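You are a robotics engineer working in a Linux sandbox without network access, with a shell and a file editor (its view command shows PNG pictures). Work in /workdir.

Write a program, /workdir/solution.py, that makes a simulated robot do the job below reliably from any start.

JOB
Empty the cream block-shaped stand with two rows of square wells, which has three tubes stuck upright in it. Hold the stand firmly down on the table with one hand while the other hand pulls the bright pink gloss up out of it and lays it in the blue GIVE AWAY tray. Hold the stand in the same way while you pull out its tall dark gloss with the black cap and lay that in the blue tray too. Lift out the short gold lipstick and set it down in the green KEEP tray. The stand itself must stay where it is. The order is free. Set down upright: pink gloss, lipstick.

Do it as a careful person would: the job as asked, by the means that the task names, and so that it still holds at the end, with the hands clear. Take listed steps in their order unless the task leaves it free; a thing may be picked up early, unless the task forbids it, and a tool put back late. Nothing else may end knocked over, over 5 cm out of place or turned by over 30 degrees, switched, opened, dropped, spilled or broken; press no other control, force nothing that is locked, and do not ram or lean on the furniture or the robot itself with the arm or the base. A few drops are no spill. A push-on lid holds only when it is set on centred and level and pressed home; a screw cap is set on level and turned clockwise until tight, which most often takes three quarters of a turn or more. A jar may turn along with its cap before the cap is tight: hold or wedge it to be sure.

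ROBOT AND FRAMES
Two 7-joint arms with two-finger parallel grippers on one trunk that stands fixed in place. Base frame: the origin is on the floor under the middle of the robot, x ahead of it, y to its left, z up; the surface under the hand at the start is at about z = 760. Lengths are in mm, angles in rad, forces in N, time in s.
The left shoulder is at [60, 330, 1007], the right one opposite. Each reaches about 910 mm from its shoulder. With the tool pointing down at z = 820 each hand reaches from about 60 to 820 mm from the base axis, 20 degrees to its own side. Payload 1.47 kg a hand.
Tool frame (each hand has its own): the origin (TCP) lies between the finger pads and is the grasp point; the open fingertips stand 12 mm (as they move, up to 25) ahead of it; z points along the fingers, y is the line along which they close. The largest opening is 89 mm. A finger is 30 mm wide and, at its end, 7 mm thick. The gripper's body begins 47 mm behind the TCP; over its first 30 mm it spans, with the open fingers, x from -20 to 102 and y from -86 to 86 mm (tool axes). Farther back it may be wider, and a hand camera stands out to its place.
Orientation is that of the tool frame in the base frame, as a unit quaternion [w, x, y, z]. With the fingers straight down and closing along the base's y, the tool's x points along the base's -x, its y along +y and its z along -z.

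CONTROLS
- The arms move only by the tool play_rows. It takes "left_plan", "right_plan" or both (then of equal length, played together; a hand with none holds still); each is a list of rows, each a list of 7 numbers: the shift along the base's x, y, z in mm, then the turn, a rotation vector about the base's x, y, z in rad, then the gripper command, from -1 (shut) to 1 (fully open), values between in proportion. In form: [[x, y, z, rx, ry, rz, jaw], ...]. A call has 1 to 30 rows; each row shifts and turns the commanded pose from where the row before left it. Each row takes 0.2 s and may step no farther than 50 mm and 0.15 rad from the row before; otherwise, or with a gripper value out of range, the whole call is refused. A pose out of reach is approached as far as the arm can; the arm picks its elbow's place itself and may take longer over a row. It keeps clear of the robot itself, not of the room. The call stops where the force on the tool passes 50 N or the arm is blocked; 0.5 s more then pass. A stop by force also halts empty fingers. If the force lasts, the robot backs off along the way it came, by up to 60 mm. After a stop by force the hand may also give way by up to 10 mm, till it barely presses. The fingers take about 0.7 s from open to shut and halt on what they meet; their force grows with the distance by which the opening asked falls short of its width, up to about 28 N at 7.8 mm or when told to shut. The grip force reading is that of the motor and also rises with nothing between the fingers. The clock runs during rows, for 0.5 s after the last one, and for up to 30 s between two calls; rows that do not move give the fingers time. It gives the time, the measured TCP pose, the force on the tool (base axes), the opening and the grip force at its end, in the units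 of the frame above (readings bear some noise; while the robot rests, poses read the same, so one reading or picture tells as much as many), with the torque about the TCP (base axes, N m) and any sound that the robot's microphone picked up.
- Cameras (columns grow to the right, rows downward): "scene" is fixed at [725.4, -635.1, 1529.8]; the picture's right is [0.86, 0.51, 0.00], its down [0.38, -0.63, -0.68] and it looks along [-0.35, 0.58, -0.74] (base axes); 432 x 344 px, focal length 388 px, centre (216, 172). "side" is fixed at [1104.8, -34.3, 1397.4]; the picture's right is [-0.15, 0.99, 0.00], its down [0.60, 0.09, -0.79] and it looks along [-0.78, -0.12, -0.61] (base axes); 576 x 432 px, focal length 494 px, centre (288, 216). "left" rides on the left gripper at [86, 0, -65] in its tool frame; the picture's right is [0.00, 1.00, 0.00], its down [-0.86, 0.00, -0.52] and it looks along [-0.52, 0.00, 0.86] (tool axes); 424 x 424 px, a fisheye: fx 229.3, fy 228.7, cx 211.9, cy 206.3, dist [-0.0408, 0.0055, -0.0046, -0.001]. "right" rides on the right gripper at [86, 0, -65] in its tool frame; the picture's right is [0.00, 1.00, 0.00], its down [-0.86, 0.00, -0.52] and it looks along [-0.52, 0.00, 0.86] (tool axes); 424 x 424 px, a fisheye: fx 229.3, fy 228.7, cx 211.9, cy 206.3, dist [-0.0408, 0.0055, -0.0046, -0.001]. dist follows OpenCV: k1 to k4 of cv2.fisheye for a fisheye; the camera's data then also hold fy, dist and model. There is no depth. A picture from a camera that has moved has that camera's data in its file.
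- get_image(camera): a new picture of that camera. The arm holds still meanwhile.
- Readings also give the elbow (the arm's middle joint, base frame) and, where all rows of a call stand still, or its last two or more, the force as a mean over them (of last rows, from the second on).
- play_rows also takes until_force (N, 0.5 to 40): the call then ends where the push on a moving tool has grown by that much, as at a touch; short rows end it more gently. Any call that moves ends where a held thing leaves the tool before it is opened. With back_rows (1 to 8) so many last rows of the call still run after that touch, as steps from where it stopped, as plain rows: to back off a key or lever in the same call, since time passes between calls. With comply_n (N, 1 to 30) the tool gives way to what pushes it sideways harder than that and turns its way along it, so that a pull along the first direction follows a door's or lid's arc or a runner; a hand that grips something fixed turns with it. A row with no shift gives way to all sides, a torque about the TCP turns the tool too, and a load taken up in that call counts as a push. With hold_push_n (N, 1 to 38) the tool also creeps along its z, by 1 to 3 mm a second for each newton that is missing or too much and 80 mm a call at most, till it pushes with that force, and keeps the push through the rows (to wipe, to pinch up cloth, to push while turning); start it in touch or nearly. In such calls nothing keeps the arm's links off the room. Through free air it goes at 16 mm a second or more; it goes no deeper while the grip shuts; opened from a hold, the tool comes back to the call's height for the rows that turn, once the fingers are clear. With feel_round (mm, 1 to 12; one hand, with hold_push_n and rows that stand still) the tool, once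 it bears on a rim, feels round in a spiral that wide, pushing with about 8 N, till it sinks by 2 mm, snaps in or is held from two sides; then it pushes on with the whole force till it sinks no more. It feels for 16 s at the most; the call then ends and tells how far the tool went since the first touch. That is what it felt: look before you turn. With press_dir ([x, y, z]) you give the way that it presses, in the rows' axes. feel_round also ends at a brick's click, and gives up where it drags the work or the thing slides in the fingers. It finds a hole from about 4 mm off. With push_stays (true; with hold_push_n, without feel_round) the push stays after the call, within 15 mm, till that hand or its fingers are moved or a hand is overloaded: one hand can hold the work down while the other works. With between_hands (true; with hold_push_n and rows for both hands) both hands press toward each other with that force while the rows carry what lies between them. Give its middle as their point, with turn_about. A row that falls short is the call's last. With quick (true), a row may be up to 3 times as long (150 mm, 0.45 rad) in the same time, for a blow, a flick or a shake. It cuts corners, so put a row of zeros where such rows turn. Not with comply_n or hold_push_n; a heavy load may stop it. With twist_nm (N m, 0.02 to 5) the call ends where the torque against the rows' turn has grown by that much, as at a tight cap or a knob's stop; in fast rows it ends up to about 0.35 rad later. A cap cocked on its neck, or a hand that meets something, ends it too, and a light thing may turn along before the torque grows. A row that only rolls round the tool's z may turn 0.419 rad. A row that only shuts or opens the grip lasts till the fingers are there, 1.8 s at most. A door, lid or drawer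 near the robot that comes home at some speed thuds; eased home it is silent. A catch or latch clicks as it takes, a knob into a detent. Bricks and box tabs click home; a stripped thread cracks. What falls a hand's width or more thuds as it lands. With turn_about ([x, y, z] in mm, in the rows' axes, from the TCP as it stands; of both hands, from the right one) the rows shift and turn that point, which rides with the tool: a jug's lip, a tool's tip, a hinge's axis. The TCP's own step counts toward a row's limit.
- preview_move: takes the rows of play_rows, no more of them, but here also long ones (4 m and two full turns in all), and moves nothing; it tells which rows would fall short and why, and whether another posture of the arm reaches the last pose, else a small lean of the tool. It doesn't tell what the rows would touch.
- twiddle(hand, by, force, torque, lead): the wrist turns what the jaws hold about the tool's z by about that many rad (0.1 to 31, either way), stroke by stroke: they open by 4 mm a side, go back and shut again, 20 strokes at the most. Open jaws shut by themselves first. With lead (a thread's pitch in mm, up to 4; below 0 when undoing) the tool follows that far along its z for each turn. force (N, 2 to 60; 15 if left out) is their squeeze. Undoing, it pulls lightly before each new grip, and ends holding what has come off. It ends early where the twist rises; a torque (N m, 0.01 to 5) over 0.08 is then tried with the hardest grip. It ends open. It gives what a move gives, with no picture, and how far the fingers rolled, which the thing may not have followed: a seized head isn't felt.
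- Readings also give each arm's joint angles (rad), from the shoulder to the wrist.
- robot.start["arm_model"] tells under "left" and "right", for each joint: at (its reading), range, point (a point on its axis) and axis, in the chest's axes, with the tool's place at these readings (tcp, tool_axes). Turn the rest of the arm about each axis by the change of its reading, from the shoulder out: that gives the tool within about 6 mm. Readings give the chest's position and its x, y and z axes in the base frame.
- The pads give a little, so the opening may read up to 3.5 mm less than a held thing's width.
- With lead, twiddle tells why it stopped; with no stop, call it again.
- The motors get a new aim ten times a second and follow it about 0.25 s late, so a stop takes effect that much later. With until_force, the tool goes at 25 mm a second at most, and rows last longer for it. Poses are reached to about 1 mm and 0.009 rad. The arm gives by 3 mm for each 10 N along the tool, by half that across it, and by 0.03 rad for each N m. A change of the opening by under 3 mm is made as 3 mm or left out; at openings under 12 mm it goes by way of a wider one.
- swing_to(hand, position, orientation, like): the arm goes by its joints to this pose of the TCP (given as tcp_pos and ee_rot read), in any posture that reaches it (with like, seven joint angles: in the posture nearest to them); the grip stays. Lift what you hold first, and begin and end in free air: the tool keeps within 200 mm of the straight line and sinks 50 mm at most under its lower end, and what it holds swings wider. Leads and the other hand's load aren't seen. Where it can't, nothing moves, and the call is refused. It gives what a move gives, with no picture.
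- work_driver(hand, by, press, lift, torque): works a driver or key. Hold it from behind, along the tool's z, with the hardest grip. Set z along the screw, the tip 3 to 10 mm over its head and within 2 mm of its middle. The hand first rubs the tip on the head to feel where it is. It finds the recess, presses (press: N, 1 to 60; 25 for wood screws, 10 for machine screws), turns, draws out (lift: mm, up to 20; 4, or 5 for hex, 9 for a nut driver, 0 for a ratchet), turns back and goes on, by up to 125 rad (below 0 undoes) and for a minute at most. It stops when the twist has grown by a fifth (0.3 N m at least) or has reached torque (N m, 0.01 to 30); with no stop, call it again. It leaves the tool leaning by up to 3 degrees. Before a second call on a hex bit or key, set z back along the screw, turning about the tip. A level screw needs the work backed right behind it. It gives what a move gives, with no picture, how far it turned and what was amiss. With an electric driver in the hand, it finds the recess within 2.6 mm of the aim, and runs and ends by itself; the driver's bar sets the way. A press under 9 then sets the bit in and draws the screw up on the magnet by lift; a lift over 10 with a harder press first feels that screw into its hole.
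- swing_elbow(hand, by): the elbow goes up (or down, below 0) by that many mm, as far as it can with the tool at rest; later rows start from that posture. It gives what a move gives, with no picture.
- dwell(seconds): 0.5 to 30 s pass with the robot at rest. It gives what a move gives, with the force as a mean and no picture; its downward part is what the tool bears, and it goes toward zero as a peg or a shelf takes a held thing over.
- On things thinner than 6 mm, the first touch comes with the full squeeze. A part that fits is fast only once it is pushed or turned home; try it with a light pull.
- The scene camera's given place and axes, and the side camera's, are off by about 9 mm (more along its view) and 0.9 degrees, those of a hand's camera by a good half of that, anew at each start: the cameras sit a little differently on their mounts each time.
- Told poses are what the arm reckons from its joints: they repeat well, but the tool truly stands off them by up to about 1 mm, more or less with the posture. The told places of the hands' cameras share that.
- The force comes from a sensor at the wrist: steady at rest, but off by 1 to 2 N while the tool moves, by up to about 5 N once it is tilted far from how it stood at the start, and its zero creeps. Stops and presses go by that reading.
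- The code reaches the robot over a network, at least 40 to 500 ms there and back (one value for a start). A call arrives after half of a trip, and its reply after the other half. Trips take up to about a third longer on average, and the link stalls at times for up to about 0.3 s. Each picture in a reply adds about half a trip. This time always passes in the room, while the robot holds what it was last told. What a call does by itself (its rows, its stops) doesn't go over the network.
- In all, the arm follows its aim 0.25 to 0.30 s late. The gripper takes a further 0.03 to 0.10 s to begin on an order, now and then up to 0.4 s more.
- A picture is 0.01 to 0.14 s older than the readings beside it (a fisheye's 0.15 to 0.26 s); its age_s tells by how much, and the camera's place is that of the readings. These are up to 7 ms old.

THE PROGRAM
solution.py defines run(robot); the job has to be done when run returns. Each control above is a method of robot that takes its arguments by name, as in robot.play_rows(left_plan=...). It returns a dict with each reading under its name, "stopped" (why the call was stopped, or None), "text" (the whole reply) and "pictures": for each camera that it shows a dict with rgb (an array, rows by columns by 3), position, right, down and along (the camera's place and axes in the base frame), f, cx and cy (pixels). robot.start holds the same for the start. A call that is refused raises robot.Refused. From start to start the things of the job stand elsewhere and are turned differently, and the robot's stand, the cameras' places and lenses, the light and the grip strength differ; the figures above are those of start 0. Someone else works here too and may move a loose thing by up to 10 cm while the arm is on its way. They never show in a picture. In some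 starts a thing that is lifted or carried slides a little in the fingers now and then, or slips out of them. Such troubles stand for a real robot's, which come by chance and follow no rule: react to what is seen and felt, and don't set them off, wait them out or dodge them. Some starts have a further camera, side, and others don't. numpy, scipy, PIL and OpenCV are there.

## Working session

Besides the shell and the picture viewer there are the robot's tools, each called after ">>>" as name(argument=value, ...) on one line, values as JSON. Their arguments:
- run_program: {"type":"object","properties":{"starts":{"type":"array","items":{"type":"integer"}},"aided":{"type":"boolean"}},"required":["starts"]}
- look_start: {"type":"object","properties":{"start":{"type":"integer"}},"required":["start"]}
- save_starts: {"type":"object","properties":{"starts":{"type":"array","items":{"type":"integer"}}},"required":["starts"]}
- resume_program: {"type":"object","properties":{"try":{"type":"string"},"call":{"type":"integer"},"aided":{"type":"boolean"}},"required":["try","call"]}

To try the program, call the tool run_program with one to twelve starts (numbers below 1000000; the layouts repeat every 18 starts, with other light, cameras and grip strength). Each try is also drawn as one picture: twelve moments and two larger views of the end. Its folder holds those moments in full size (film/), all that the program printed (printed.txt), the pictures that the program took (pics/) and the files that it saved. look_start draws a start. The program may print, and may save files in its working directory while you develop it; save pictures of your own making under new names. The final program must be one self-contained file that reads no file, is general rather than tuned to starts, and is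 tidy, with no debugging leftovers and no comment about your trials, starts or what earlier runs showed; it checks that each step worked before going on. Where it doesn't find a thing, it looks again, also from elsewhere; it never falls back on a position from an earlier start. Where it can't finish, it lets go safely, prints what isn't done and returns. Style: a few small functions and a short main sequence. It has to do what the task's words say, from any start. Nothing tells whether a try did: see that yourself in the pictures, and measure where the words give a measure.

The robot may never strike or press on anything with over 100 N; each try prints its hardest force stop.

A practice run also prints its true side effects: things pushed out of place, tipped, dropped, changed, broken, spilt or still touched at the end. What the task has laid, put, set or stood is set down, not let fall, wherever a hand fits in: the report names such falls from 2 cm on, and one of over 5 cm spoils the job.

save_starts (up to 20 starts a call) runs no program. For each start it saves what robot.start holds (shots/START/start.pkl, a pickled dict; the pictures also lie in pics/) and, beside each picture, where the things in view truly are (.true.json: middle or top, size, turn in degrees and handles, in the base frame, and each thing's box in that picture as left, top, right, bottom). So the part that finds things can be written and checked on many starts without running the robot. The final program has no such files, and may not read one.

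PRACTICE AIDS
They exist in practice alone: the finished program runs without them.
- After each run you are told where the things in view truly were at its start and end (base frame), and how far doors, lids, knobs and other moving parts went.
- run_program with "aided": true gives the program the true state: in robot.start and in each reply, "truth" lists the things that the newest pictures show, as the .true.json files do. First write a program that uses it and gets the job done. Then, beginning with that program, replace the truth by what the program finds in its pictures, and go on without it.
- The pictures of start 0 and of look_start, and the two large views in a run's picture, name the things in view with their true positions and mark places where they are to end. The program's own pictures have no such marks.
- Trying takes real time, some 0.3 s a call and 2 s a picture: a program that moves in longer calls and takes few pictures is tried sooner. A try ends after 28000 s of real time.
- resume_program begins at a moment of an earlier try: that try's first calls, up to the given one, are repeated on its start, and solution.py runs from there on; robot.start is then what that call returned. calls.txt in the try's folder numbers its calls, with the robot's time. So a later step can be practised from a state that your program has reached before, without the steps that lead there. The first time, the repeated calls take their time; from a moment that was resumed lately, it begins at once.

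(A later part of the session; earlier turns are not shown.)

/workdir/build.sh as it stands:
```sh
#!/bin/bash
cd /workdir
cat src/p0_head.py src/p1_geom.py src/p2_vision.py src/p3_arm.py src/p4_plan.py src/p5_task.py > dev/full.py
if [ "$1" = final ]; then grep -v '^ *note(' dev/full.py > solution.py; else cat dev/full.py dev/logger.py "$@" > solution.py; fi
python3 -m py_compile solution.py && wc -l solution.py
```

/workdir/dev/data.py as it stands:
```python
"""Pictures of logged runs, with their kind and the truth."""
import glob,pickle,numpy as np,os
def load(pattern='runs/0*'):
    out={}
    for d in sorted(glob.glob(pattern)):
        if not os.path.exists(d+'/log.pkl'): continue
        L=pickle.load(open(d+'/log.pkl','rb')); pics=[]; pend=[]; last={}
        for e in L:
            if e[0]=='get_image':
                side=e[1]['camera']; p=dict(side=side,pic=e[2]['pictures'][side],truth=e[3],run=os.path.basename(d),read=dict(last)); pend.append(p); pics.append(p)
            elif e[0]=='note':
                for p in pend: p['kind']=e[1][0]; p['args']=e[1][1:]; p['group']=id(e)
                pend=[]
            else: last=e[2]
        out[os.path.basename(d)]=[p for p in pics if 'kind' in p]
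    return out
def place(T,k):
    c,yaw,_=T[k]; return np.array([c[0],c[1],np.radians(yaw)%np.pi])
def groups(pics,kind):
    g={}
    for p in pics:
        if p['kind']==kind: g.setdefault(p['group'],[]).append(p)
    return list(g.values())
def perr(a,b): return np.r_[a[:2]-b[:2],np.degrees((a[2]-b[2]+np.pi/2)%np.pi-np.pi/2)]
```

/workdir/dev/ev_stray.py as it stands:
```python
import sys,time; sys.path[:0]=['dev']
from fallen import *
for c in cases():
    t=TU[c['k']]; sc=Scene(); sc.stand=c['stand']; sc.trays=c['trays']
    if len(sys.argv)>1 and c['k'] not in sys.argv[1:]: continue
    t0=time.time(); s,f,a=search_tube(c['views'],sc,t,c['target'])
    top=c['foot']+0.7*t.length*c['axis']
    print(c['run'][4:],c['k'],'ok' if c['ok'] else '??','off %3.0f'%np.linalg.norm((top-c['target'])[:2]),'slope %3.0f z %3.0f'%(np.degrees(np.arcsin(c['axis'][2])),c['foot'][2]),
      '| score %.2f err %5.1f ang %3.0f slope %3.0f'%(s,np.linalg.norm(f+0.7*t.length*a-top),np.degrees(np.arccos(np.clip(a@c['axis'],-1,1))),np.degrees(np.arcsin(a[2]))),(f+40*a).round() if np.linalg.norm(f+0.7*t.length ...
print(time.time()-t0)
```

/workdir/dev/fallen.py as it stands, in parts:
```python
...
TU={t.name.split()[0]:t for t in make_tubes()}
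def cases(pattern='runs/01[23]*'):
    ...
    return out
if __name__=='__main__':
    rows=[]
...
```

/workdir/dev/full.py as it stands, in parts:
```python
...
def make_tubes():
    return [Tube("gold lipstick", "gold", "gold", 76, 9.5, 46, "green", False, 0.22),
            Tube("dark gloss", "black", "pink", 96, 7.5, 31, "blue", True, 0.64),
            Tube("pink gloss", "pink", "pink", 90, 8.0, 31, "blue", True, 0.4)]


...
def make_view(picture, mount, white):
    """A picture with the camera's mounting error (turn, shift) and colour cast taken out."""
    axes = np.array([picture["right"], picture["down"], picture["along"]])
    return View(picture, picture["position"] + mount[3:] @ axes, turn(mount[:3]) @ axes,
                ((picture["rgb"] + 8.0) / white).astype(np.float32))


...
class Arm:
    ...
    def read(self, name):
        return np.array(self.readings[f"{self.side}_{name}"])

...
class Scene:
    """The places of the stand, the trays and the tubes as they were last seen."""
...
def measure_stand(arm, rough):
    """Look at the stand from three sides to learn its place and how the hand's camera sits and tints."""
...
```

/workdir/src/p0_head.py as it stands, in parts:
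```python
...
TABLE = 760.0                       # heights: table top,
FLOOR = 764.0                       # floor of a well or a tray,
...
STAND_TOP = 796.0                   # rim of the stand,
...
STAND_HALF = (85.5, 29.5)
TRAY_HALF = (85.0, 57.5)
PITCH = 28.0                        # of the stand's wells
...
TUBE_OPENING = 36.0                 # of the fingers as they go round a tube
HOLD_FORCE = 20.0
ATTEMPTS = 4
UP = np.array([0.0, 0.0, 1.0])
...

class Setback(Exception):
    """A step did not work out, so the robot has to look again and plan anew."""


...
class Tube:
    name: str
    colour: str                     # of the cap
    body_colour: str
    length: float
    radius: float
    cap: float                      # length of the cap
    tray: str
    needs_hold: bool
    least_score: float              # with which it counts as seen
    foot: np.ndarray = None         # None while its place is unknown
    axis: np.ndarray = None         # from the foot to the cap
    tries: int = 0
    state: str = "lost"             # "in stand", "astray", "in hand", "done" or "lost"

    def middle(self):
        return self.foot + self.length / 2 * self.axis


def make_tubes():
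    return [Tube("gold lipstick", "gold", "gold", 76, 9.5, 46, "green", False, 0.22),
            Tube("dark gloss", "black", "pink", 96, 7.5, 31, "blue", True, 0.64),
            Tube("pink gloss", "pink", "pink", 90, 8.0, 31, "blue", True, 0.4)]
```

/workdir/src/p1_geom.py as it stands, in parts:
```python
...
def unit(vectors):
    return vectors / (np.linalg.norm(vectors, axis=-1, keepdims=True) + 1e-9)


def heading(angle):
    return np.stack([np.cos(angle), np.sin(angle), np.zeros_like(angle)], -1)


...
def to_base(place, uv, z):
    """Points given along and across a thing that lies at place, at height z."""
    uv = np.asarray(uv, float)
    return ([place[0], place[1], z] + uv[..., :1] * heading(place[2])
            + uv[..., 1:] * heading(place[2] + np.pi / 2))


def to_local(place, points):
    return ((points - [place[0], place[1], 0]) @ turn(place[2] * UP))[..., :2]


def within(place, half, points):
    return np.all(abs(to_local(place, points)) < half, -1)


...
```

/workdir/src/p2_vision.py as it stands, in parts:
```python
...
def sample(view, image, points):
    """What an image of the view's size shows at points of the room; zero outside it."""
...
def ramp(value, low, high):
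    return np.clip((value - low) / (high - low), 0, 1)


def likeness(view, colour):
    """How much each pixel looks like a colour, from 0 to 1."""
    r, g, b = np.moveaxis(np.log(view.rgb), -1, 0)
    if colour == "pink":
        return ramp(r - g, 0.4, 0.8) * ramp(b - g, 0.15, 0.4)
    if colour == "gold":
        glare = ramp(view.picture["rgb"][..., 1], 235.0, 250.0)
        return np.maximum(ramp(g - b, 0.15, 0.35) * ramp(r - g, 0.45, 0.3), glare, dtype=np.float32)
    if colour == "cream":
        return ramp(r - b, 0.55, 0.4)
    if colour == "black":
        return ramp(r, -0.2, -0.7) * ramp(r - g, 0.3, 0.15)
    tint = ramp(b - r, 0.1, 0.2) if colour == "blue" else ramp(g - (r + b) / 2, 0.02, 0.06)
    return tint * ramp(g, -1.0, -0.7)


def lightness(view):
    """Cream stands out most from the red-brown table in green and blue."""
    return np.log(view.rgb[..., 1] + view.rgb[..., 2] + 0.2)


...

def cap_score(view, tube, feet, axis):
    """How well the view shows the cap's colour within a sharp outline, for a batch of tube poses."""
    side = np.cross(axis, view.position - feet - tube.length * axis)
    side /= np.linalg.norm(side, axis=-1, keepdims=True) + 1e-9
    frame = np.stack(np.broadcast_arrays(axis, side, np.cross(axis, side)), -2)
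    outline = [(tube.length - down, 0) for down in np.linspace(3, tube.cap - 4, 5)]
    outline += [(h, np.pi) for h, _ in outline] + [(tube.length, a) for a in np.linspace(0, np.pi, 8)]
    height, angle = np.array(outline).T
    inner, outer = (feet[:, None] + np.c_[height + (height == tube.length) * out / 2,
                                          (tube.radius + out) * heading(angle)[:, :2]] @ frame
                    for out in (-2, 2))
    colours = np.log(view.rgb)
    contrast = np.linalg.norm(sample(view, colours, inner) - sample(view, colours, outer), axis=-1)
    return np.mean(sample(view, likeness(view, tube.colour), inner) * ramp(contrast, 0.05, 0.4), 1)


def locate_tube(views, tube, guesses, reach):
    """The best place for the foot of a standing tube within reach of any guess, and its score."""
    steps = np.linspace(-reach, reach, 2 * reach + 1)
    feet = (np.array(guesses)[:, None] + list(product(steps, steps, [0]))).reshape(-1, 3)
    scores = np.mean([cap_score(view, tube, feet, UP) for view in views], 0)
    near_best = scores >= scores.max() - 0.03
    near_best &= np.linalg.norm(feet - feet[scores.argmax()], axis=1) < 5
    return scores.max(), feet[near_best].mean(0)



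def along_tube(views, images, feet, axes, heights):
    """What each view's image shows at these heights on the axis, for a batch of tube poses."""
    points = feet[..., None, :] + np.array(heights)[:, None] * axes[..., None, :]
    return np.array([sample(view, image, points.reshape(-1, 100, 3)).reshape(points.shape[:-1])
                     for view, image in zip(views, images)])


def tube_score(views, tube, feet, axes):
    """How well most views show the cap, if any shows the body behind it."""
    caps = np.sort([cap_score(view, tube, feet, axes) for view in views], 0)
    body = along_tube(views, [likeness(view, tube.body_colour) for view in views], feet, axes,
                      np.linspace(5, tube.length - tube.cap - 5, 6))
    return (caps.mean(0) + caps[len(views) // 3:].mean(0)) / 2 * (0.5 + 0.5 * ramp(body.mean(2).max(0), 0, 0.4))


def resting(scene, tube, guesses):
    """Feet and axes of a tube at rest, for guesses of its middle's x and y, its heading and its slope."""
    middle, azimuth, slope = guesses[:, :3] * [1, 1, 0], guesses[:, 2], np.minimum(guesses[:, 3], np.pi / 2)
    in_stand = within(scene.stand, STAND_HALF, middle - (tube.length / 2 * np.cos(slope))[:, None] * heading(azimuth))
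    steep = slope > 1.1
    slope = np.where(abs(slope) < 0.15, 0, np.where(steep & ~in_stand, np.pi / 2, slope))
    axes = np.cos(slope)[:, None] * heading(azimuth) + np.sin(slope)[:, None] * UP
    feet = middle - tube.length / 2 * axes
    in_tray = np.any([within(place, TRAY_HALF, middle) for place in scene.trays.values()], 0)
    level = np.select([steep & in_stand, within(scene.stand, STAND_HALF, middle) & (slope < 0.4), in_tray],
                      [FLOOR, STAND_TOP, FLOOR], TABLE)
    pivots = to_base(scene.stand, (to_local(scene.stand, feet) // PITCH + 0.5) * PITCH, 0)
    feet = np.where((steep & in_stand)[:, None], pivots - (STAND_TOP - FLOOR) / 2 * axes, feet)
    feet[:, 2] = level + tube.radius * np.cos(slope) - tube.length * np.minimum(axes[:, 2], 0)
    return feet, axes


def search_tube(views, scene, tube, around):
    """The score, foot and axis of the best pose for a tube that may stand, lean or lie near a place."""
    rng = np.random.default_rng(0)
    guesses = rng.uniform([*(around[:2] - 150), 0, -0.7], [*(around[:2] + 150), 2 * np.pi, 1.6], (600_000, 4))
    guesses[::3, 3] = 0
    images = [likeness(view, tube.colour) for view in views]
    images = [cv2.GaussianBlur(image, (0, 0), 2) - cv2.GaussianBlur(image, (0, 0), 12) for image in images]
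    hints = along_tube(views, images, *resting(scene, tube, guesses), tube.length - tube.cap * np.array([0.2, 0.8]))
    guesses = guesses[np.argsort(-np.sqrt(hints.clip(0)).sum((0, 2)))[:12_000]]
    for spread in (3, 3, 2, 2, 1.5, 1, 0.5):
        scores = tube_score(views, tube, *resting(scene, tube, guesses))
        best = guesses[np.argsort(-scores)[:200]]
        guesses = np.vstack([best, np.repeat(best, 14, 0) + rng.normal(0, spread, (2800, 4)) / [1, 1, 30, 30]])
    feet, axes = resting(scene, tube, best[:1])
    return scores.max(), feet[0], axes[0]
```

View /workdir/v/a.png

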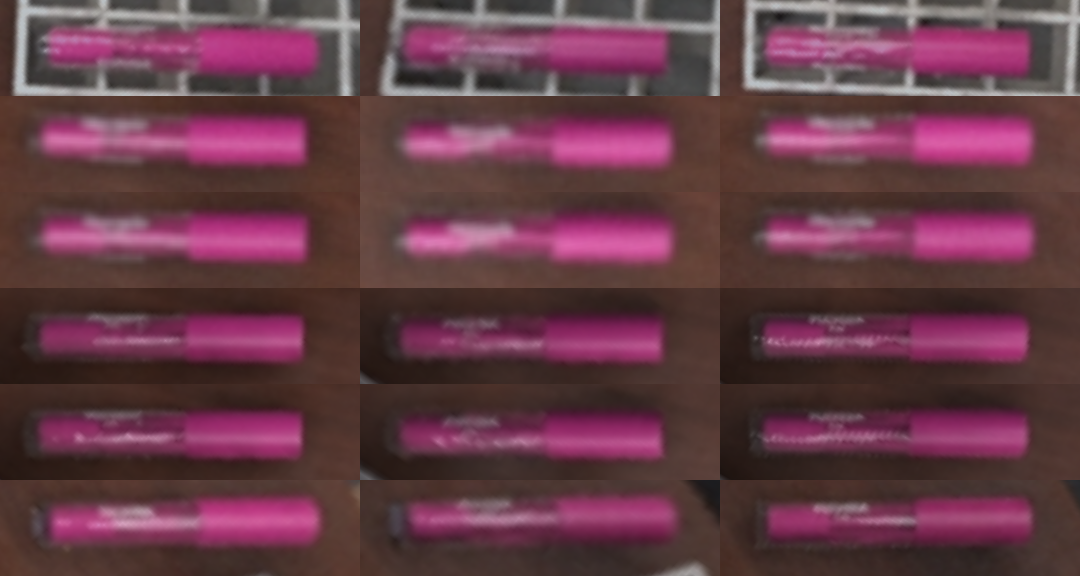

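```bash
cd /workdir; python3 - <<'E'
p='src/p0_head.py'; s=open(p).read()
a=s.index('    colour: str  '); b=s.index('    tray: str')
s=s[:a]+'''    length: float
    radius: float
    cap: Part
    body: Part
'''+s[b:]
s=s.replace('''

class Setback''','''Part = namedtuple("Part", "colour radius end seam")  # of a tube, with heights over its foot


class Setback''').replace("yaw)Part","yaw)\nPart")
a=s.index('    return [Tube('); 
s=s[:a]+'''    return [Tube("gold lipstick", 76, 9.5, Part("gold", 9.5, 76, 30), Part("gold", 9.5, 0, 30), "green", False, 0.22),
            Tube("dark gloss", 96, 7.5, Part("black", 7.5, 96, 60), Part("pink", 5.5, 3, 50), "blue", True, 0.64),
            Tube("pink gloss", 90, 8.0, Part("pink", 8, 90, 55), Part("pink", 6, 3, 45), "blue", True, 0.4)]


'''
open(p,'w').write(s)
p='src/p2_vision.py'; s=open(p).read()
a=s.index('def cap_score('); b=s.index('def locate_tube(')
s=s[:a]+'''def part_score(view, part, feet, axes):
    """How well the view shows the part's colour within a sharp outline, for a batch of tube poses."""
    side = unit(np.cross(axes, view.position - feet - part.end * axes))
    frame = np.stack(np.broadcast_arrays(axes, side, np.cross(axes, side)), -2)
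    outward = np.sign(part.end - part.seam)
    sides = product(np.linspace(part.end - 3 * outward, part.seam + 4 * outward, 5), (0, np.pi))
    height, angle = np.array([*sides, *product([part.end], outward * np.linspace(0, np.pi, 8))]).T
    inner, outer = (feet[:, None] + np.c_[height + (height == part.end) * outward * out / 2,
                                          (part.radius + out) * heading(angle)[:, :2]] @ frame for out in (-2, 2))
    colours = np.log(view.rgb)
    contrast = np.linalg.norm(sample(view, colours, inner) - sample(view, colours, outer), axis=-1)
    return np.mean(sample(view, likeness(view, part.colour), inner) * ramp(contrast, 0.05, 0.4), 1)


'''+s[b:]
s=s.replace("cap_score(view, tube, feet, UP)","part_score(view, tube.cap, feet, UP)")
a=s.index('def along_tube('); b=s.index('def resting(')
s=s[:a]+'''def tube_score(views, tube, feet, axes):
    """How well the views show the tube. The body counts only if it lies, as the cap hides it otherwise."""
    cap, body = (np.mean([part_score(view, part, feet, axes) for view in views], 0) for part in (tube.cap, tube.body))
    return np.where(axes[:, 2] > 0.89, cap, np.sqrt(cap * body))


def roughness(views, foot, axis):
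    """How much a lying tube's shade changes along the piece where it has its seam or its lettering."""
    height, across = np.meshgrid(np.arange(24, 38, 2), np.arange(-6, 7))
    strips = [sample(view, lightness(view), foot + height[..., None] * axis
                     + across[..., None] * unit(np.cross(axis, view.position - foot))) for view in views]
    return abs(np.diff(strips)).mean()


'''+s[b:]
a=s.index('def search_tube(')
s=s[:a]+'''def search_tube(views, scene, tube, around):
    """The score, foot and axis of the best pose for a tube that may stand, lean or lie near a place."""
    rng = np.random.default_rng(0)
    guesses = rng.uniform([*(around[:2] - 150), 0, -0.7], [*(around[:2] + 150), 2 * np.pi, 1.6], (600_000, 4))
    guesses[::3, 3] = 0
    feet, axes = resting(scene, tube, guesses)
    hints = 0
    for view in views:
        like = likeness(view, tube.cap.colour)
        blobs = np.sqrt((cv2.GaussianBlur(like, (0, 0), 2) - cv2.GaussianBlur(like, (0, 0), 12)).clip(0))
        for height in (tube.cap.seam + 6, tube.cap.end - 6):
            hints += sample(view, blobs, (feet + height * axes).reshape(1000, -1, 3)).ravel()
    guesses = guesses[np.argsort(-hints)[:20_000]]
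    for spread in (3, 3, 2, 2, 1.5, 1, 0.5):
        scores = tube_score(views, tube, *resting(scene, tube, guesses))
        best = guesses[np.argsort(-scores)[:200]]
        guesses = np.vstack([best, np.repeat(best, 14, 0) + rng.normal(0, spread, (2800, 4)) / [1, 1, 30, 30]])
    (foot,), (axis,) = resting(scene, tube, best[:1])
    if axis[2] < 0.8 and tube.cap.colour == tube.body.colour:
        foot, axis = max((foot, axis), (foot + tube.length * axis, -axis), key=lambda pose: roughness(views, *pose))
    return scores.max(), foot, axis
'''
open(p,'w').write(s)
E
./build.sh >/dev/null
cat > dev/evs.sh <<'E'
export OMP_NUM_THREADS=1; python3 dev/ev_stray.py gold pink > /tmp/g.txt 2>&1 & python3 dev/ev_stray.py dark > /tmp/d.txt 2>&1; wait; cat /tmp/g.txt /tmp/d.txt | sort -k2,2 -s
E
bash dev/evs.sh
```

```text
1.4604294300079346
1.2434675693511963
start0 dark ok off   4 slope  90 z 764 | score 0.94 err   1.0 ang   1 slope  89 
start0 dark ok off   5 slope  90 z 764 | score 0.94 err   0.8 ang   2 slope  88 
start1 dark ok off  58 slope  90 z 760 | score 0.75 err  72.1 ang  20 slope  70 [447. -65. 804.]
start1 dark ok off   1 slope  90 z 760 | score 0.72 err   1.8 ang   0 slope  90 
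start10 dark ok off   1 slope  90 z 764 | score 0.91 err   1.1 ang   0 slope  90 
start10 dark ok off   3 slope  90 z 764 | score 0.92 err   1.2 ang   0 slope  90 
start2 dark ok off   3 slope  90 z 764 | score 0.91 err   3.5 ang   0 slope  90 
start2 dark ok off   4 slope  90 z 764 | score 0.98 err   3.6 ang   0 slope  90 
start3 dark ok off   3 slope  90 z 764 | score 0.88 err   4.3 ang   0 slope  90 
start3 dark ok off   7 slope  90 z 764 | score 0.93 err   1.1 ang   1 slope  89 
start6 dark ok off  10 slope  90 z 764 | score 0.94 err   4.0 ang   0 slope  90 
start6 dark ok off   4 slope  90 z 764 | score 0.92 err   4.0 ang   0 slope  90 
start8 dark ok off   1 slope  90 z 764 | score 0.93 err   1.4 ang   1 slope  89 
start8 dark ok off   7 slope  90 z 764 | score 0.95 err   2.1 ang   2 slope  88 
start9 dark ok off  60 slope  90 z 760 | score 0.60 err   1.3 ang   0 slope  90 
start9 dark ok off   4 slope  90 z 760 | score 0.82 err   1.5 ang   0 slope  90 
start19 dark ok off  51 slope  16 z 771 | score 0.68 err  45.3 ang  74 slope  90 [ 397. -306.  804.]
start19 dark ok off  52 slope   0 z 772 | score 0.65 err  59.6 ang  90 slope  90 [ 431. -332.  804.]
start19 dark ok off  54 slope   0 z 772 | score 0.58 err  61.1 ang  90 slope  90 [ 420. -332.  804.]
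start19 dark ok off  29 slope   0 z 772 | score 0.68 err  59.9 ang  90 slope  90 [ 430. -338.  804.]
start21 dark ok off  69 slope   0 z 772 | score 0.58 err 167.2 ang  90 slope  90 [ 463. -153.  800.]
start21 dark ok off  37 slope   0 z 772 | score 0.51 err 149.0 ang  90 slope  90 [ 541. -173.  800.]
start26 dark ok off  68 slope   0 z 772 | score 0.48 err   3.1 ang   2 slope   0 
start26 dark ok off  36 slope   0 z 772 | score 0.57 err  61.6 ang  90 slope  90 [ 465. -335.  804.]
start26 dark ok off  61 slope   0 z 772 | score 0.46 err 103.1 ang  75 slope  63 [ 412. -397.  803.]
start26 dark ok off  66 slope   0 z 772 | score 0.50 err  66.0 ang  90 slope  90 [ 467. -352.  804.]
start26 dark ok off  29 slope   0 z 772 | score 0.49 err  77.1 ang  90 slope  90 [ 433. -305.  804.]
start28 dark ok off  93 slope   0 z 768 | score 0.80 err  74.9 ang 101 slope  67 [ 535. -122.  804.]
start28 dark ok off  37 slope   0 z 768 | score 0.87 err 101.1 ang 106 slope  69 [524. -40. 804.]
start0 gold ?? off 724 slope  53 z  -3 | score 0.16 err 1027.5 ang  37 slope  90 [335.  23. 800.]
start0 gold ?? off 671 slope  53 z  -3 | score 0.17 err 956.6 ang  75 slope -20 [335. 111. 781.]
start1 gold ok off 286 slope   0 z 769 | score 0.28 err  92.5 ang  90 slope  90 [392. 173. 800.]
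start1 gold ok off   7 slope   0 z 769 | score 0.72 err   1.1 ang   0 slope   0 
start10 gold ok off   2 slope  90 z 764 | score 0.60 err   0.6 ang   1 slope  89 
start10 gold ok off   6 slope  90 z 764 | score 0.64 err   0.6 ang   1 slope  89 
start2 gold ok off 217 slope   0 z 769 | score 0.19 err 377.8 ang  65 slope -47 [ 797. -184.  793.]
start2 gold ok off 136 slope   0 z 769 | score 0.64 err  34.2 ang 100 slope -62 [594. 124. 796.]
start3 gold ok off   2 slope  90 z 764 | score 0.74 err   1.4 ang   1 slope  89 
start3 gold ok off   9 slope  90 z 764 | score 0.74 err   1.4 ang   2 slope  88 
start6 gold ok off   1 slope  90 z 764 | score 0.52 err   4.3 ang   0 slope  90 
start6 gold ok off   2 slope  90 z 764 | score 0.58 err   4.1 ang   0 slope  90 
start8 gold ok off   2 slope  90 z 764 | score 0.71 err   1.5 ang   2 slope  88 
start8 gold ok off   4 slope  90 z 764 | score 0.66 err   0.8 ang   2 slope  88 
start9 gold ok off  55 slope  90 z 760 | score 0.63 err   1.7 ang   0 slope  90 
start9 gold ok off   4 slope  90 z 760 | score 0.72 err   1.6 ang   0 slope  90 
start19 gold ok off  44 slope  20 z 773 | score 0.70 err   2.8 ang   2 slope  22 
start19 gold ok off  38 slope  20 z 773 | score 0.72 err   2.8 ang   1 slope  20 
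start19 gold ok off  38 slope  18 z 773 | score 0.74 err   2.2 ang   0 slope  18 
start21 gold ok off  57 slope   0 z 773 | score 0.61 err   0.9 ang   1 slope   0 
start21 gold ok off  55 slope   0 z 773 | score 0.68 err   0.7 ang   0 slope   0 
start21 gold ok off  39 slope   0 z 773 | score 0.67 err   0.9 ang   0 slope   0 
start26 gold ok off  57 slope   0 z 773 | score 0.79 err   1.7 ang   1 slope   0 
start26 gold ok off  42 slope   0 z 773 | score 0.76 err   1.9 ang   1 slope   0 
start28 gold ok off  81 slope   0 z 773 | score 0.84 err   0.8 ang   2 slope   0 
start28 gold ok off  37 slope   0 z 773 | score 0.87 err   0.9 ang   0 slope   0 
start0 pink ok off   3 slope  90 z 764 | score 0.86 err   3.7 ang   0 slope  90 
start0 pink ok off   3 slope  90 z 764 | score 0.85 err   3.7 ang   0 slope  90 
start1 pink ok off  37 slope  90 z 764 | score 0.85 err   1.9 ang   0 slope  90 
start1 pink ok off   7 slope  90 z 764 | score 0.82 err   1.7 ang   0 slope  90 
start10 pink ok off   4 slope  90 z 764 | score 0.89 err   1.0 ang   1 slope  89 
start10 pink ok off   6 slope  90 z 764 | score 0.86 err   0.9 ang   1 slope  89 
start2 pink ok off 126 slope   0 z 804 | score 0.66 err   2.5 ang   2 slope   0 
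start2 pink ok off  24 slope   0 z 804 | score 0.75 err   2.0 ang   2 slope   0 
start3 pink ok off   2 slope  90 z 764 | score 0.83 err   2.2 ang   0 slope  90 
start3 pink ok off   3 slope  90 z 764 | score 0.83 err   2.1 ang   0 slope  90 
start6 pink ok off  32 slope   0 z 768 | score 0.78 err   2.0 ang   0 slope   0 
start6 pink ok off  16 slope   0 z 768 | score 0.78 err   2.0 ang   1 slope   0 
start8 pink ok off  65 slope  90 z 760 | score 0.89 err   1.1 ang   0 slope  90 
start8 pink ok off   2 slope  90 z 760 | score 0.98 err   0.9 ang   0 slope  90 
start9 pink ok off  25 slope   0 z 768 | score 0.87 err   0.8 ang   1 slope   0 
start9 pink ok off  18 slope   0 z 768 | score 0.84 err   1.2 ang   0 slope   0 
start19 pink ok off  84 slope   0 z 768 | score 0.85 err   3.1 ang   0 slope   0 
start19 pink ok off  29 slope   0 z 768 | score 0.89 err   2.2 ang   1 slope   0 
start21 pink ok off  54 slope   0 z 772 | score 0.61 err  51.4 ang 120 slope  60 [ 459. -258.  803.]
```

```bash
cd /workdir; cat > /tmp/col.py <<'E'
import sys; sys.path[:0]=['dev']
from fallen import *
for c in cases():
    mid=c['foot']+45*c['axis']; t=TU[c['k']]
    if not c['ok'] or np.linalg.norm(mid[:2]-c['target'][:2])>60 or mid[2]<700 or c['axis'][2]>0.9 or c['k']=='gold': continue
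    out=[]
    for hs,ws in (((6,46),(-3.5,3.5)),((62,t.length-3),(-5.5,5.5)),((6,86),(-14,14))):
      P=[]
      for v in c['views']:
        side=unit(np.cross(c['axis'],v.position-mid))
        h,w=np.meshgrid(np.linspace(*hs,20),ws)
        P.append(sample(v,np.log(v.rgb),c['foot']+h[...,None]*c['axis']+w[...,None]*side).reshape(-1,3))
      r,g,b=np.vstack(P).T
      out.append('r %5.2f r-g %s b-g %s'%(np.median(r),np.percentile(r-g,[20,50,80]),np.percentile(b-g,[20,50,80])))
    print(c['run'][9:],c['k'],' | '.join(out))
E
python3 /tmp/col.py
```

```text
2 pink r -0.23 r-g [0.5  0.7  0.89] b-g [0.29 0.44 0.58] | r -0.18 r-g [0.82 1.11 1.24] b-g [0.49 0.75 0.89] | r -0.56 r-g [0.01 0.02 0.04] b-g [-0.04 -0.01  0.01]
6 pink r -0.16 r-g [0.58 0.72 0.84] b-g [0.29 0.37 0.53] | r -0.05 r-g [1.02 1.13 1.24] b-g [0.64 0.77 0.9 ] | r -0.75 r-g [0.36 0.38 0.41] b-g [-0.16 -0.14 -0.11]
6 pink r -0.19 r-g [0.54 0.69 0.86] b-g [0.29 0.37 0.54] | r -0.10 r-g [1.02 1.14 1.26] b-g [0.64 0.78 0.9 ] | r -0.77 r-g [0.35 0.38 0.4 ] b-g [-0.15 -0.13 -0.11]
9 pink r -0.40 r-g [0.56 0.75 0.98] b-g [0.32 0.44 0.63] | r -0.31 r-g [1.14 1.18 1.22] b-g [0.77 0.81 0.85] | r -1.10 r-g [0.38 0.42 0.46] b-g [-0.2  -0.15 -0.12]
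9 pink r -0.42 r-g [0.55 0.69 0.94] b-g [0.31 0.4  0.59] | r -0.31 r-g [1.1  1.17 1.21] b-g [0.73 0.8  0.85] | r -1.06 r-g [0.35 0.39 0.44] b-g [-0.17 -0.13 -0.11]
19 dark r -0.63 r-g [0.31 0.5  0.61] b-g [0.18 0.28 0.35] | r -1.35 r-g [-0.06 -0.01  0.01] b-g [0.05 0.08 0.12] | r -0.50 r-g [-0.14 -0.11 -0.07] b-g [0.1  0.15 0.18]
19 pink r -0.40 r-g [0.76 0.93 1.02] b-g [0.42 0.56 0.64] | r -0.29 r-g [0.77 0.85 1.07] b-g [0.38 0.5  0.72] | r -0.88 r-g [0.32 0.34 0.41] b-g [-0.14 -0.11 -0.09]
19 dark r -0.57 r-g [0.3  0.41 0.58] b-g [0.16 0.25 0.3 ] | r -1.84 r-g [-0.11 -0.08 -0.06] b-g [0.13 0.16 0.19] | r -0.34 r-g [-0.11 -0.1  -0.07] b-g [0.1  0.14 0.15]
19 dark r -0.63 r-g [0.34 0.55 0.63] b-g [0.18 0.28 0.36] | r -1.78 r-g [-0.11 -0.08 -0.04] b-g [0.11 0.15 0.19] | r -0.37 r-g [-0.12 -0.11 -0.09] b-g [0.12 0.14 0.15]
19 dark r -0.65 r-g [0.34 0.52 0.61] b-g [0.18 0.26 0.38] | r -1.86 r-g [-0.12 -0.06 -0.03] b-g [0.11 0.15 0.19] | r -0.37 r-g [-0.12 -0.1  -0.07] b-g [0.1  0.14 0.15]
21 dark r -0.57 r-g [0.31 0.47 0.54] b-g [0.17 0.29 0.33] | r -1.20 r-g [-0.1  -0.08 -0.05] b-g [0.11 0.15 0.17] | r -0.28 r-g [-0.1  -0.1  -0.08] b-g [0.13 0.14 0.15]
21 dark r -0.53 r-g [0.31 0.45 0.52] b-g [0.18 0.27 0.3 ] | r -1.23 r-g [-0.1  -0.06 -0.04] b-g [0.11 0.13 0.16] | r -0.32 r-g [-0.11 -0.1  -0.07] b-g [0.11 0.14 0.15]
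21 pink r -0.17 r-g [0.41 0.64 0.83] b-g [0.26 0.4  0.54] | r -0.11 r-g [0.74 0.86 0.99] b-g [0.5  0.57 0.64] | r -0.33 r-g [-0.08 -0.06 -0.03] b-g [0.1  0.13 0.14]
26 dark r -0.56 r-g [0.32 0.46 0.69] b-g [0.18 0.25 0.44] | r -1.02 r-g [-0.12 -0.06 -0.02] b-g [0.06 0.12 0.16] | r -0.27 r-g [-0.12 -0.11 -0.1 ] b-g [0.13 0.15 0.16]
26 dark r -0.61 r-g [0.3  0.43 0.67] b-g [0.19 0.24 0.43] | r -1.11 r-g [-0.12 -0.05 -0.01] b-g [0.06 0.12 0.17] | r -0.33 r-g [-0.12 -0.12 -0.11] b-g [0.14 0.15 0.16]
26 dark r -0.67 r-g [0.36 0.5  0.59] b-g [0.18 0.32 0.39] | r -1.53 r-g [-0.1  -0.09 -0.07] b-g [0.14 0.16 0.18] | r -0.34 r-g [-0.13 -0.11 -0.1 ] b-g [0.13 0.15 0.16]
26 dark r -0.64 r-g [0.37 0.52 0.6 ] b-g [0.19 0.33 0.37] | r -1.55 r-g [-0.1  -0.09 -0.07] b-g [0.14 0.15 0.18] | r -0.33 r-g [-0.12 -0.12 -0.1 ] b-g [0.14 0.15 0.16]
26 dark r -0.64 r-g [0.36 0.49 0.56] b-g [0.18 0.3  0.38] | r -1.54 r-g [-0.1  -0.09 -0.06] b-g [0.13 0.14 0.17] | r -0.31 r-g [-0.12 -0.12 -0.1 ] b-g [0.14 0.15 0.16]
28 dark r -0.42 r-g [0.12 0.46 0.61] b-g [0.05 0.18 0.27] | r -1.24 r-g [0.01 0.12 0.25] b-g [-0.07 -0.03  0.  ] | r -0.92 r-g [0.02 0.3  0.36] b-g [-0.12 -0.08 -0.03]
```

```bash
cd /workdir; python3 - <<'E'
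p='src/p0_head.py'; s=open(p).read()
s=s.replace('Part("pink", 5.5, 3, 50)','Part("rosy", 5.5, 3, 50)').replace('Part("pink", 6, 3, 45)','Part("rosy", 6, 3, 45)')
open(p,'w').write(s)
p='src/p2_vision.py'; s=open(p).read()
s=s.replace('''    if colour == "gold":''','''    if colour == "rosy":
        return ramp(r - g, 0.1, 0.3) * ramp(b - g, 0.03, 0.16)
    if colour == "gold":''')
a=s.index('def resting('); b=s.index('def search_tube(')
s=s[:a]+'''def resting(scene, tube, guesses):
    """Feet and axes of a tube at rest, for guesses of its middle's x and y, its heading and its slope."""
    middle, toward, slope = guesses[:, :3] * [1, 1, 0], heading(guesses[:, 2]), guesses[:, 3:]
    steep = slope[:, 0] > STEEP
    in_well = steep & within(scene.stand, STAND_HALF, middle - tube.length / 2 * np.cos(slope) * toward)
    upright = slope[:, 0] > np.where(in_well, 1.48, STEEP)
    slope = np.where(upright[:, None], np.pi / 2, slope * (abs(slope) > 0.15))
    axes = np.cos(slope) * toward + np.sin(slope) * UP
    feet = middle - tube.length / 2 * axes
    local = to_local(scene.stand, feet)
    well = (local // PITCH + 0.5) * PITCH
    pivots = to_base(scene.stand, well + np.clip(local - well, -5, 5) * upright[:, None], 0)
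    feet[in_well] = (pivots - (STAND_TOP - FLOOR) / 2 * axes)[in_well]
    in_tray = np.any([within(place, TRAY_HALF, middle) for place in scene.trays.values()], 0)
    on_stand = within(scene.stand, STAND_HALF, middle) & (slope[:, 0] < 0.4)
    level = np.select([in_well | in_tray, on_stand], [FLOOR, STAND_TOP], TABLE)
    feet[:, 2] = level + tube.radius * np.cos(slope[:, 0]) - tube.length * np.minimum(axes[:, 2], 0)
    return feet, axes


'''+s[b:]
s=s.replace("axes[:, 2] > 0.89, cap","axes[:, 2] > np.sin(STEEP), cap").replace("if axis[2] < 0.8 and tube.cap","if axis[2] < np.sin(STEEP) and tube.cap")
open(p,'w').write(s)
p='src/p0_head.py'; s=open(p).read()
s=s.replace("HOLD_FORCE =","STEEP = 1.1                         # slope from which a tube stands rather than lies\nHOLD_FORCE =")
open(p,'w').write(s)
E
./build.sh >/dev/null; bash dev/evs.sh | awk '{ if ($0 ~ /\[/ || $2=="dark" || $15+0>3.5 || $17+0>4) print }'
```

```text
start0 dark ok off   4 slope  90 z 764 | score 0.93 err   1.0 ang   0 slope  90 
start0 dark ok off   5 slope  90 z 764 | score 0.95 err   1.3 ang   0 slope  90 
start1 dark ok off  58 slope  90 z 760 | score 0.75 err  72.1 ang  20 slope  70 [447. -65. 804.]
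start1 dark ok off   1 slope  90 z 760 | score 0.72 err   1.8 ang   0 slope  90 
start10 dark ok off   1 slope  90 z 764 | score 0.91 err   1.4 ang   0 slope  90 
start10 dark ok off   3 slope  90 z 764 | score 0.92 err   1.2 ang   0 slope  90 
start2 dark ok off   3 slope  90 z 764 | score 0.92 err   3.5 ang   0 slope  90 
start2 dark ok off   4 slope  90 z 764 | score 0.98 err   3.6 ang   0 slope  90 
start3 dark ok off   3 slope  90 z 764 | score 0.88 err   4.2 ang   0 slope  90 
start3 dark ok off   7 slope  90 z 764 | score 0.90 err   1.2 ang   0 slope  90 
start6 dark ok off  10 slope  90 z 764 | score 0.93 err   1.8 ang   0 slope  90 
start6 dark ok off   4 slope  90 z 764 | score 0.91 err   3.9 ang   0 slope  90 
start8 dark ok off   1 slope  90 z 764 | score 0.93 err   1.5 ang   0 slope  90 
start8 dark ok off   7 slope  90 z 764 | score 0.96 err   2.4 ang   0 slope  90 
start9 dark ok off  60 slope  90 z 760 | score 0.60 err   1.2 ang   0 slope  90 
start9 dark ok off   4 slope  90 z 760 | score 0.82 err   1.5 ang   0 slope  90 
start19 dark ok off  51 slope  16 z 771 | score 0.92 err   4.4 ang   3 slope  13 
start19 dark ok off  52 slope   0 z 772 | score 0.93 err   3.5 ang   1 slope   0 
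start19 dark ok off  54 slope   0 z 772 | score 0.93 err   2.0 ang   0 slope   0 
start19 dark ok off  29 slope   0 z 772 | score 0.89 err   2.5 ang   2 slope   0 
start21 dark ok off  69 slope   0 z 772 | score 0.91 err   2.6 ang   0 slope   0 
start21 dark ok off  37 slope   0 z 772 | score 0.91 err   3.1 ang   1 slope   0 
start26 dark ok off  68 slope   0 z 772 | score 0.90 err   2.6 ang   2 slope   0 
start26 dark ok off  36 slope   0 z 772 | score 0.91 err   2.9 ang   3 slope   0 
start26 dark ok off  61 slope   0 z 772 | score 0.91 err   2.1 ang   2 slope   0 
start26 dark ok off  66 slope   0 z 772 | score 0.90 err   1.6 ang   2 slope   0 
start26 dark ok off  29 slope   0 z 772 | score 0.91 err   0.9 ang   1 slope   0 
start28 dark ok off  93 slope   0 z 768 | score 0.84 err   2.4 ang   4 slope   0 
start28 dark ok off  37 slope   0 z 768 | score 0.87 err 101.1 ang 106 slope  69 [524. -40. 804.]
start0 gold ?? off 724 slope  53 z  -3 | score 0.16 err 1027.5 ang  37 slope  90 [335.  23. 800.]
start0 gold ?? off 671 slope  53 z  -3 | score 0.17 err 956.6 ang  75 slope -20 [335. 111. 781.]
start1 gold ok off 286 slope   0 z 769 | score 0.28 err  87.8 ang  90 slope  90 [394. 181. 800.]
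start2 gold ok off 217 slope   0 z 769 | score 0.19 err 377.8 ang  65 slope -47 [ 797. -184.  793.]
start2 gold ok off 136 slope   0 z 769 | score 0.61 err  34.0 ang  99 slope -62 [594. 125. 796.]
```

```bash
cd /workdir; cat > dev/ev_wells.py <<'E'
import sys,time; sys.path[:0]=['dev']
import full
from full import *
from data import *
full.note=lambda *a:None
np.set_printoptions(precision=1,suppress=True,linewidth=200)
TU={t.name.split()[0]:t for t in make_tubes()}
class A:
    def __init__(s,side): s.side=side; s.mount=np.zeros(6); s.white=np.full(3,200.); s.calibrated=False
    def look_at(s,*a): return [make_view(p['pic'],s.mount,s.white) for p in s.g]
def sets(pattern):
    key='/tmp/sets_'+pattern.replace('/','_').replace('*','S')+'.pkl'
    if os.path.exists(key): return pickle.load(open(key,'rb'))
    out=[]
    for run,pics in load(pattern).items():
        arms={s:A(s) for s in('left','right')}; G=groups(pics,'measure')
        for i in range(0,min(len(G)-1,4),2):
            V=[]
            for g in G[i:i+2]:
                a=arms[g[0]['side']]; a.g=g; stand,v=measure_stand(a,place(g[0]['truth'],'stand')); V+=v
            out.append((run,i,V,stand,g[-1]['truth']))
    pickle.dump(out,open(key,'wb')); return out
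if __name__=='__main__':
  for run,i,V,stand,T in sets(sys.argv[1]):
    sc=Scene(); sc.stand=stand; sc.trays={k:place(T,k) for k in('blue','green')}; row=[]
    for k,t in TU.items():
        s,f,a=search_tube(V,sc,t,stand); ax=unit(T[k+'cap'][0]-T[k][0]) if k in T else UP
        err=np.linalg.norm(f+(53 if k=='gold' else 50)*a-T[k+'cap'][0])
        row.append('%s %.2f %s err %3.0f tilt %2.0f/%2.0f'%(k,s,'WELL' if within(stand,STAND_HALF,f) else '    ',err,np.degrees(np.arccos(a[2])),T[k+'cap'][2]))
    print(run[9:],i,len(V),' | '.join(row),flush=True)
E
export OMP_NUM_THREADS=1; python3 dev/ev_wells.py 'runs/011_start2*' > /tmp/g.txt 2>&1 & python3 dev/ev_wells.py 'runs/011_start3*' > /tmp/d.txt 2>&1;  python3 dev/ev_wells.py 'runs/010_start1[4-7]' >> /tmp/d.txt 2>&1; wait; cat /tmp/g.txt /tmp/d.txt | sort -k2,2 -s
```

```text
22 0 6 gold 0.66 WELL err   5 tilt  0/ 0 | dark 0.90 WELL err   3 tilt  0/ 0 | pink 0.82 WELL err   2 tilt  0/ 0
23 0 6 gold 0.44 WELL err   1 tilt  0/ 0 | dark 0.90 WELL err   2 tilt  0/ 0 | pink 0.90 WELL err   3 tilt  0/ 0
24 0 6 gold 0.49 WELL err   4 tilt  0/ 0 | dark 0.92 WELL err   5 tilt  0/ 0 | pink 0.77 WELL err   2 tilt  0/ 0
25 0 6 gold 0.40 WELL err  12 tilt 27/ 0 | dark 0.85 WELL err   5 tilt  0/ 0 | pink 0.98 WELL err   3 tilt  0/ 0
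26 0 6 gold 0.67 WELL err   4 tilt  0/ 0 | dark 0.82 WELL err   5 tilt  0/ 0 | pink 0.88 WELL err   3 tilt  0/ 0
27 0 6 gold 0.60 WELL err   1 tilt  0/ 0 | dark 0.83 WELL err   5 tilt  0/ 0 | pink 0.98 WELL err   2 tilt  0/ 0
28 0 6 gold 0.64 WELL err   1 tilt  0/ 0 | dark 0.88 WELL err   5 tilt  0/ 0 | pink 0.85 WELL err   3 tilt  0/ 0
29 0 6 gold 0.59 WELL err   0 tilt  0/ 0 | dark 0.81 WELL err   5 tilt  0/ 0 | pink 0.97 WELL err   2 tilt  0/ 0
30 0 6 gold 0.63 WELL err   1 tilt  0/ 0 | dark 0.81 WELL err   2 tilt  0/ 0 | pink 0.97 WELL err   2 tilt  0/ 0
31 0 6 gold 0.69 WELL err   4 tilt  0/ 0 | dark 0.90 WELL err   1 tilt  0/ 0 | pink 0.84 WELL err   2 tilt  0/ 0
32 0 6 gold 0.74 WELL err   2 tilt  0/ 0 | dark 0.93 WELL err   2 tilt  0/ 0 | pink 0.93 WELL err   3 tilt  0/ 0
33 0 6 gold 0.52 WELL err   1 tilt  0/ 0 | dark 0.89 WELL err   1 tilt  0/ 0 | pink 0.72 WELL err   2 tilt  0/ 0
14 0 6 gold 0.65 WELL err   1 tilt  0/ 0 | dark 0.88 WELL err   5 tilt  0/ 0 | pink 0.89 WELL err   2 tilt  0/ 0
15 0 6 gold 0.54 WELL err   4 tilt  0/ 0 | dark 0.92 WELL err   1 tilt  0/ 0 | pink 0.75      err  14 tilt 23/ 0
16 0 6 gold 0.60 WELL err   5 tilt  0/ 0 | dark 0.91 WELL err   5 tilt  0/ 0 | pink 0.80 WELL err   2 tilt  0/ 0
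17 0 6 gold 0.62 WELL err   4 tilt  0/ 0 | dark 0.91 WELL err   5 tilt  0/ 0 | pink 0.78 WELL err   2 tilt  0/ 0
22 2 6 gold 0.43      err  30 tilt 150/ 0 | dark 0.66 WELL err 353 tilt 15/ 0 | pink 0.04      err 470 tilt  0/ 0
23 2 6 gold 0.34      err  19 tilt  0/ 0 | dark 0.64 WELL err 434 tilt 22/ 0 | pink 0.36      err 461 tilt 139/ 0
24 2 6 gold 0.44      err  18 tilt  0/ 0 | dark 0.69 WELL err 422 tilt  6/ 0 | pink 0.26      err 553 tilt 128/ 0
25 2 6 gold 0.09      err  71 tilt  0/ 0 | dark 0.60      err 425 tilt 70/ 0 | pink 0.34      err 369 tilt 148/ 0
26 2 6 gold 0.39      err  31 tilt 148/ 0 | dark 0.63 WELL err 521 tilt  9/ 0 | pink 0.00      err 383 tilt 90/ 0
27 2 6 gold 0.11      err 405 tilt 90/ 0 | dark 0.68 WELL err 449 tilt 20/ 0 | pink 0.00      err 501 tilt 90/ 0
28 2 6 gold 0.44      err   1 tilt  0/ 0 | dark 0.76      err   2 tilt  0/ 0 | pink 0.33      err  18 tilt  0/ 0
29 2 6 gold 0.08      err 441 tilt  0/ 0 | dark 0.81 WELL err   1 tilt 18/19 | pink 0.97 WELL err   2 tilt  0/ 0
30 2 6 gold 0.11      err 517 tilt 90/ 0 | dark 0.67 WELL err 494 tilt 12/ 0 | pink 0.00      err 381 tilt 90/ 0
31 2 6 gold 0.11      err 400 tilt 90/ 0 | dark 0.63 WELL err 206 tilt  7/ 0 | pink 0.63      err   2 tilt  0/ 0
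32 2 6 gold 0.16      err  52 tilt  0/ 0 | dark 0.95 WELL err   5 tilt  0/ 0 | pink 0.40      err 342 tilt 144/ 0
33 2 6 gold 0.43      err  18 tilt  0/ 0 | dark 0.70 WELL err 272 tilt 11/ 0 | pink 0.40      err   3 tilt  0/ 0
14 2 6 gold 0.13      err  85 tilt  0/ 0 | dark 0.90 WELL err   5 tilt  0/ 0 | pink 0.34      err 352 tilt 141/ 0
17 2 6 gold 0.10      err 449 tilt 90/ 0 | dark 0.61 WELL err 388 tilt 13/ 0 | pink 0.80 WELL err   2 tilt  0/ 0
```

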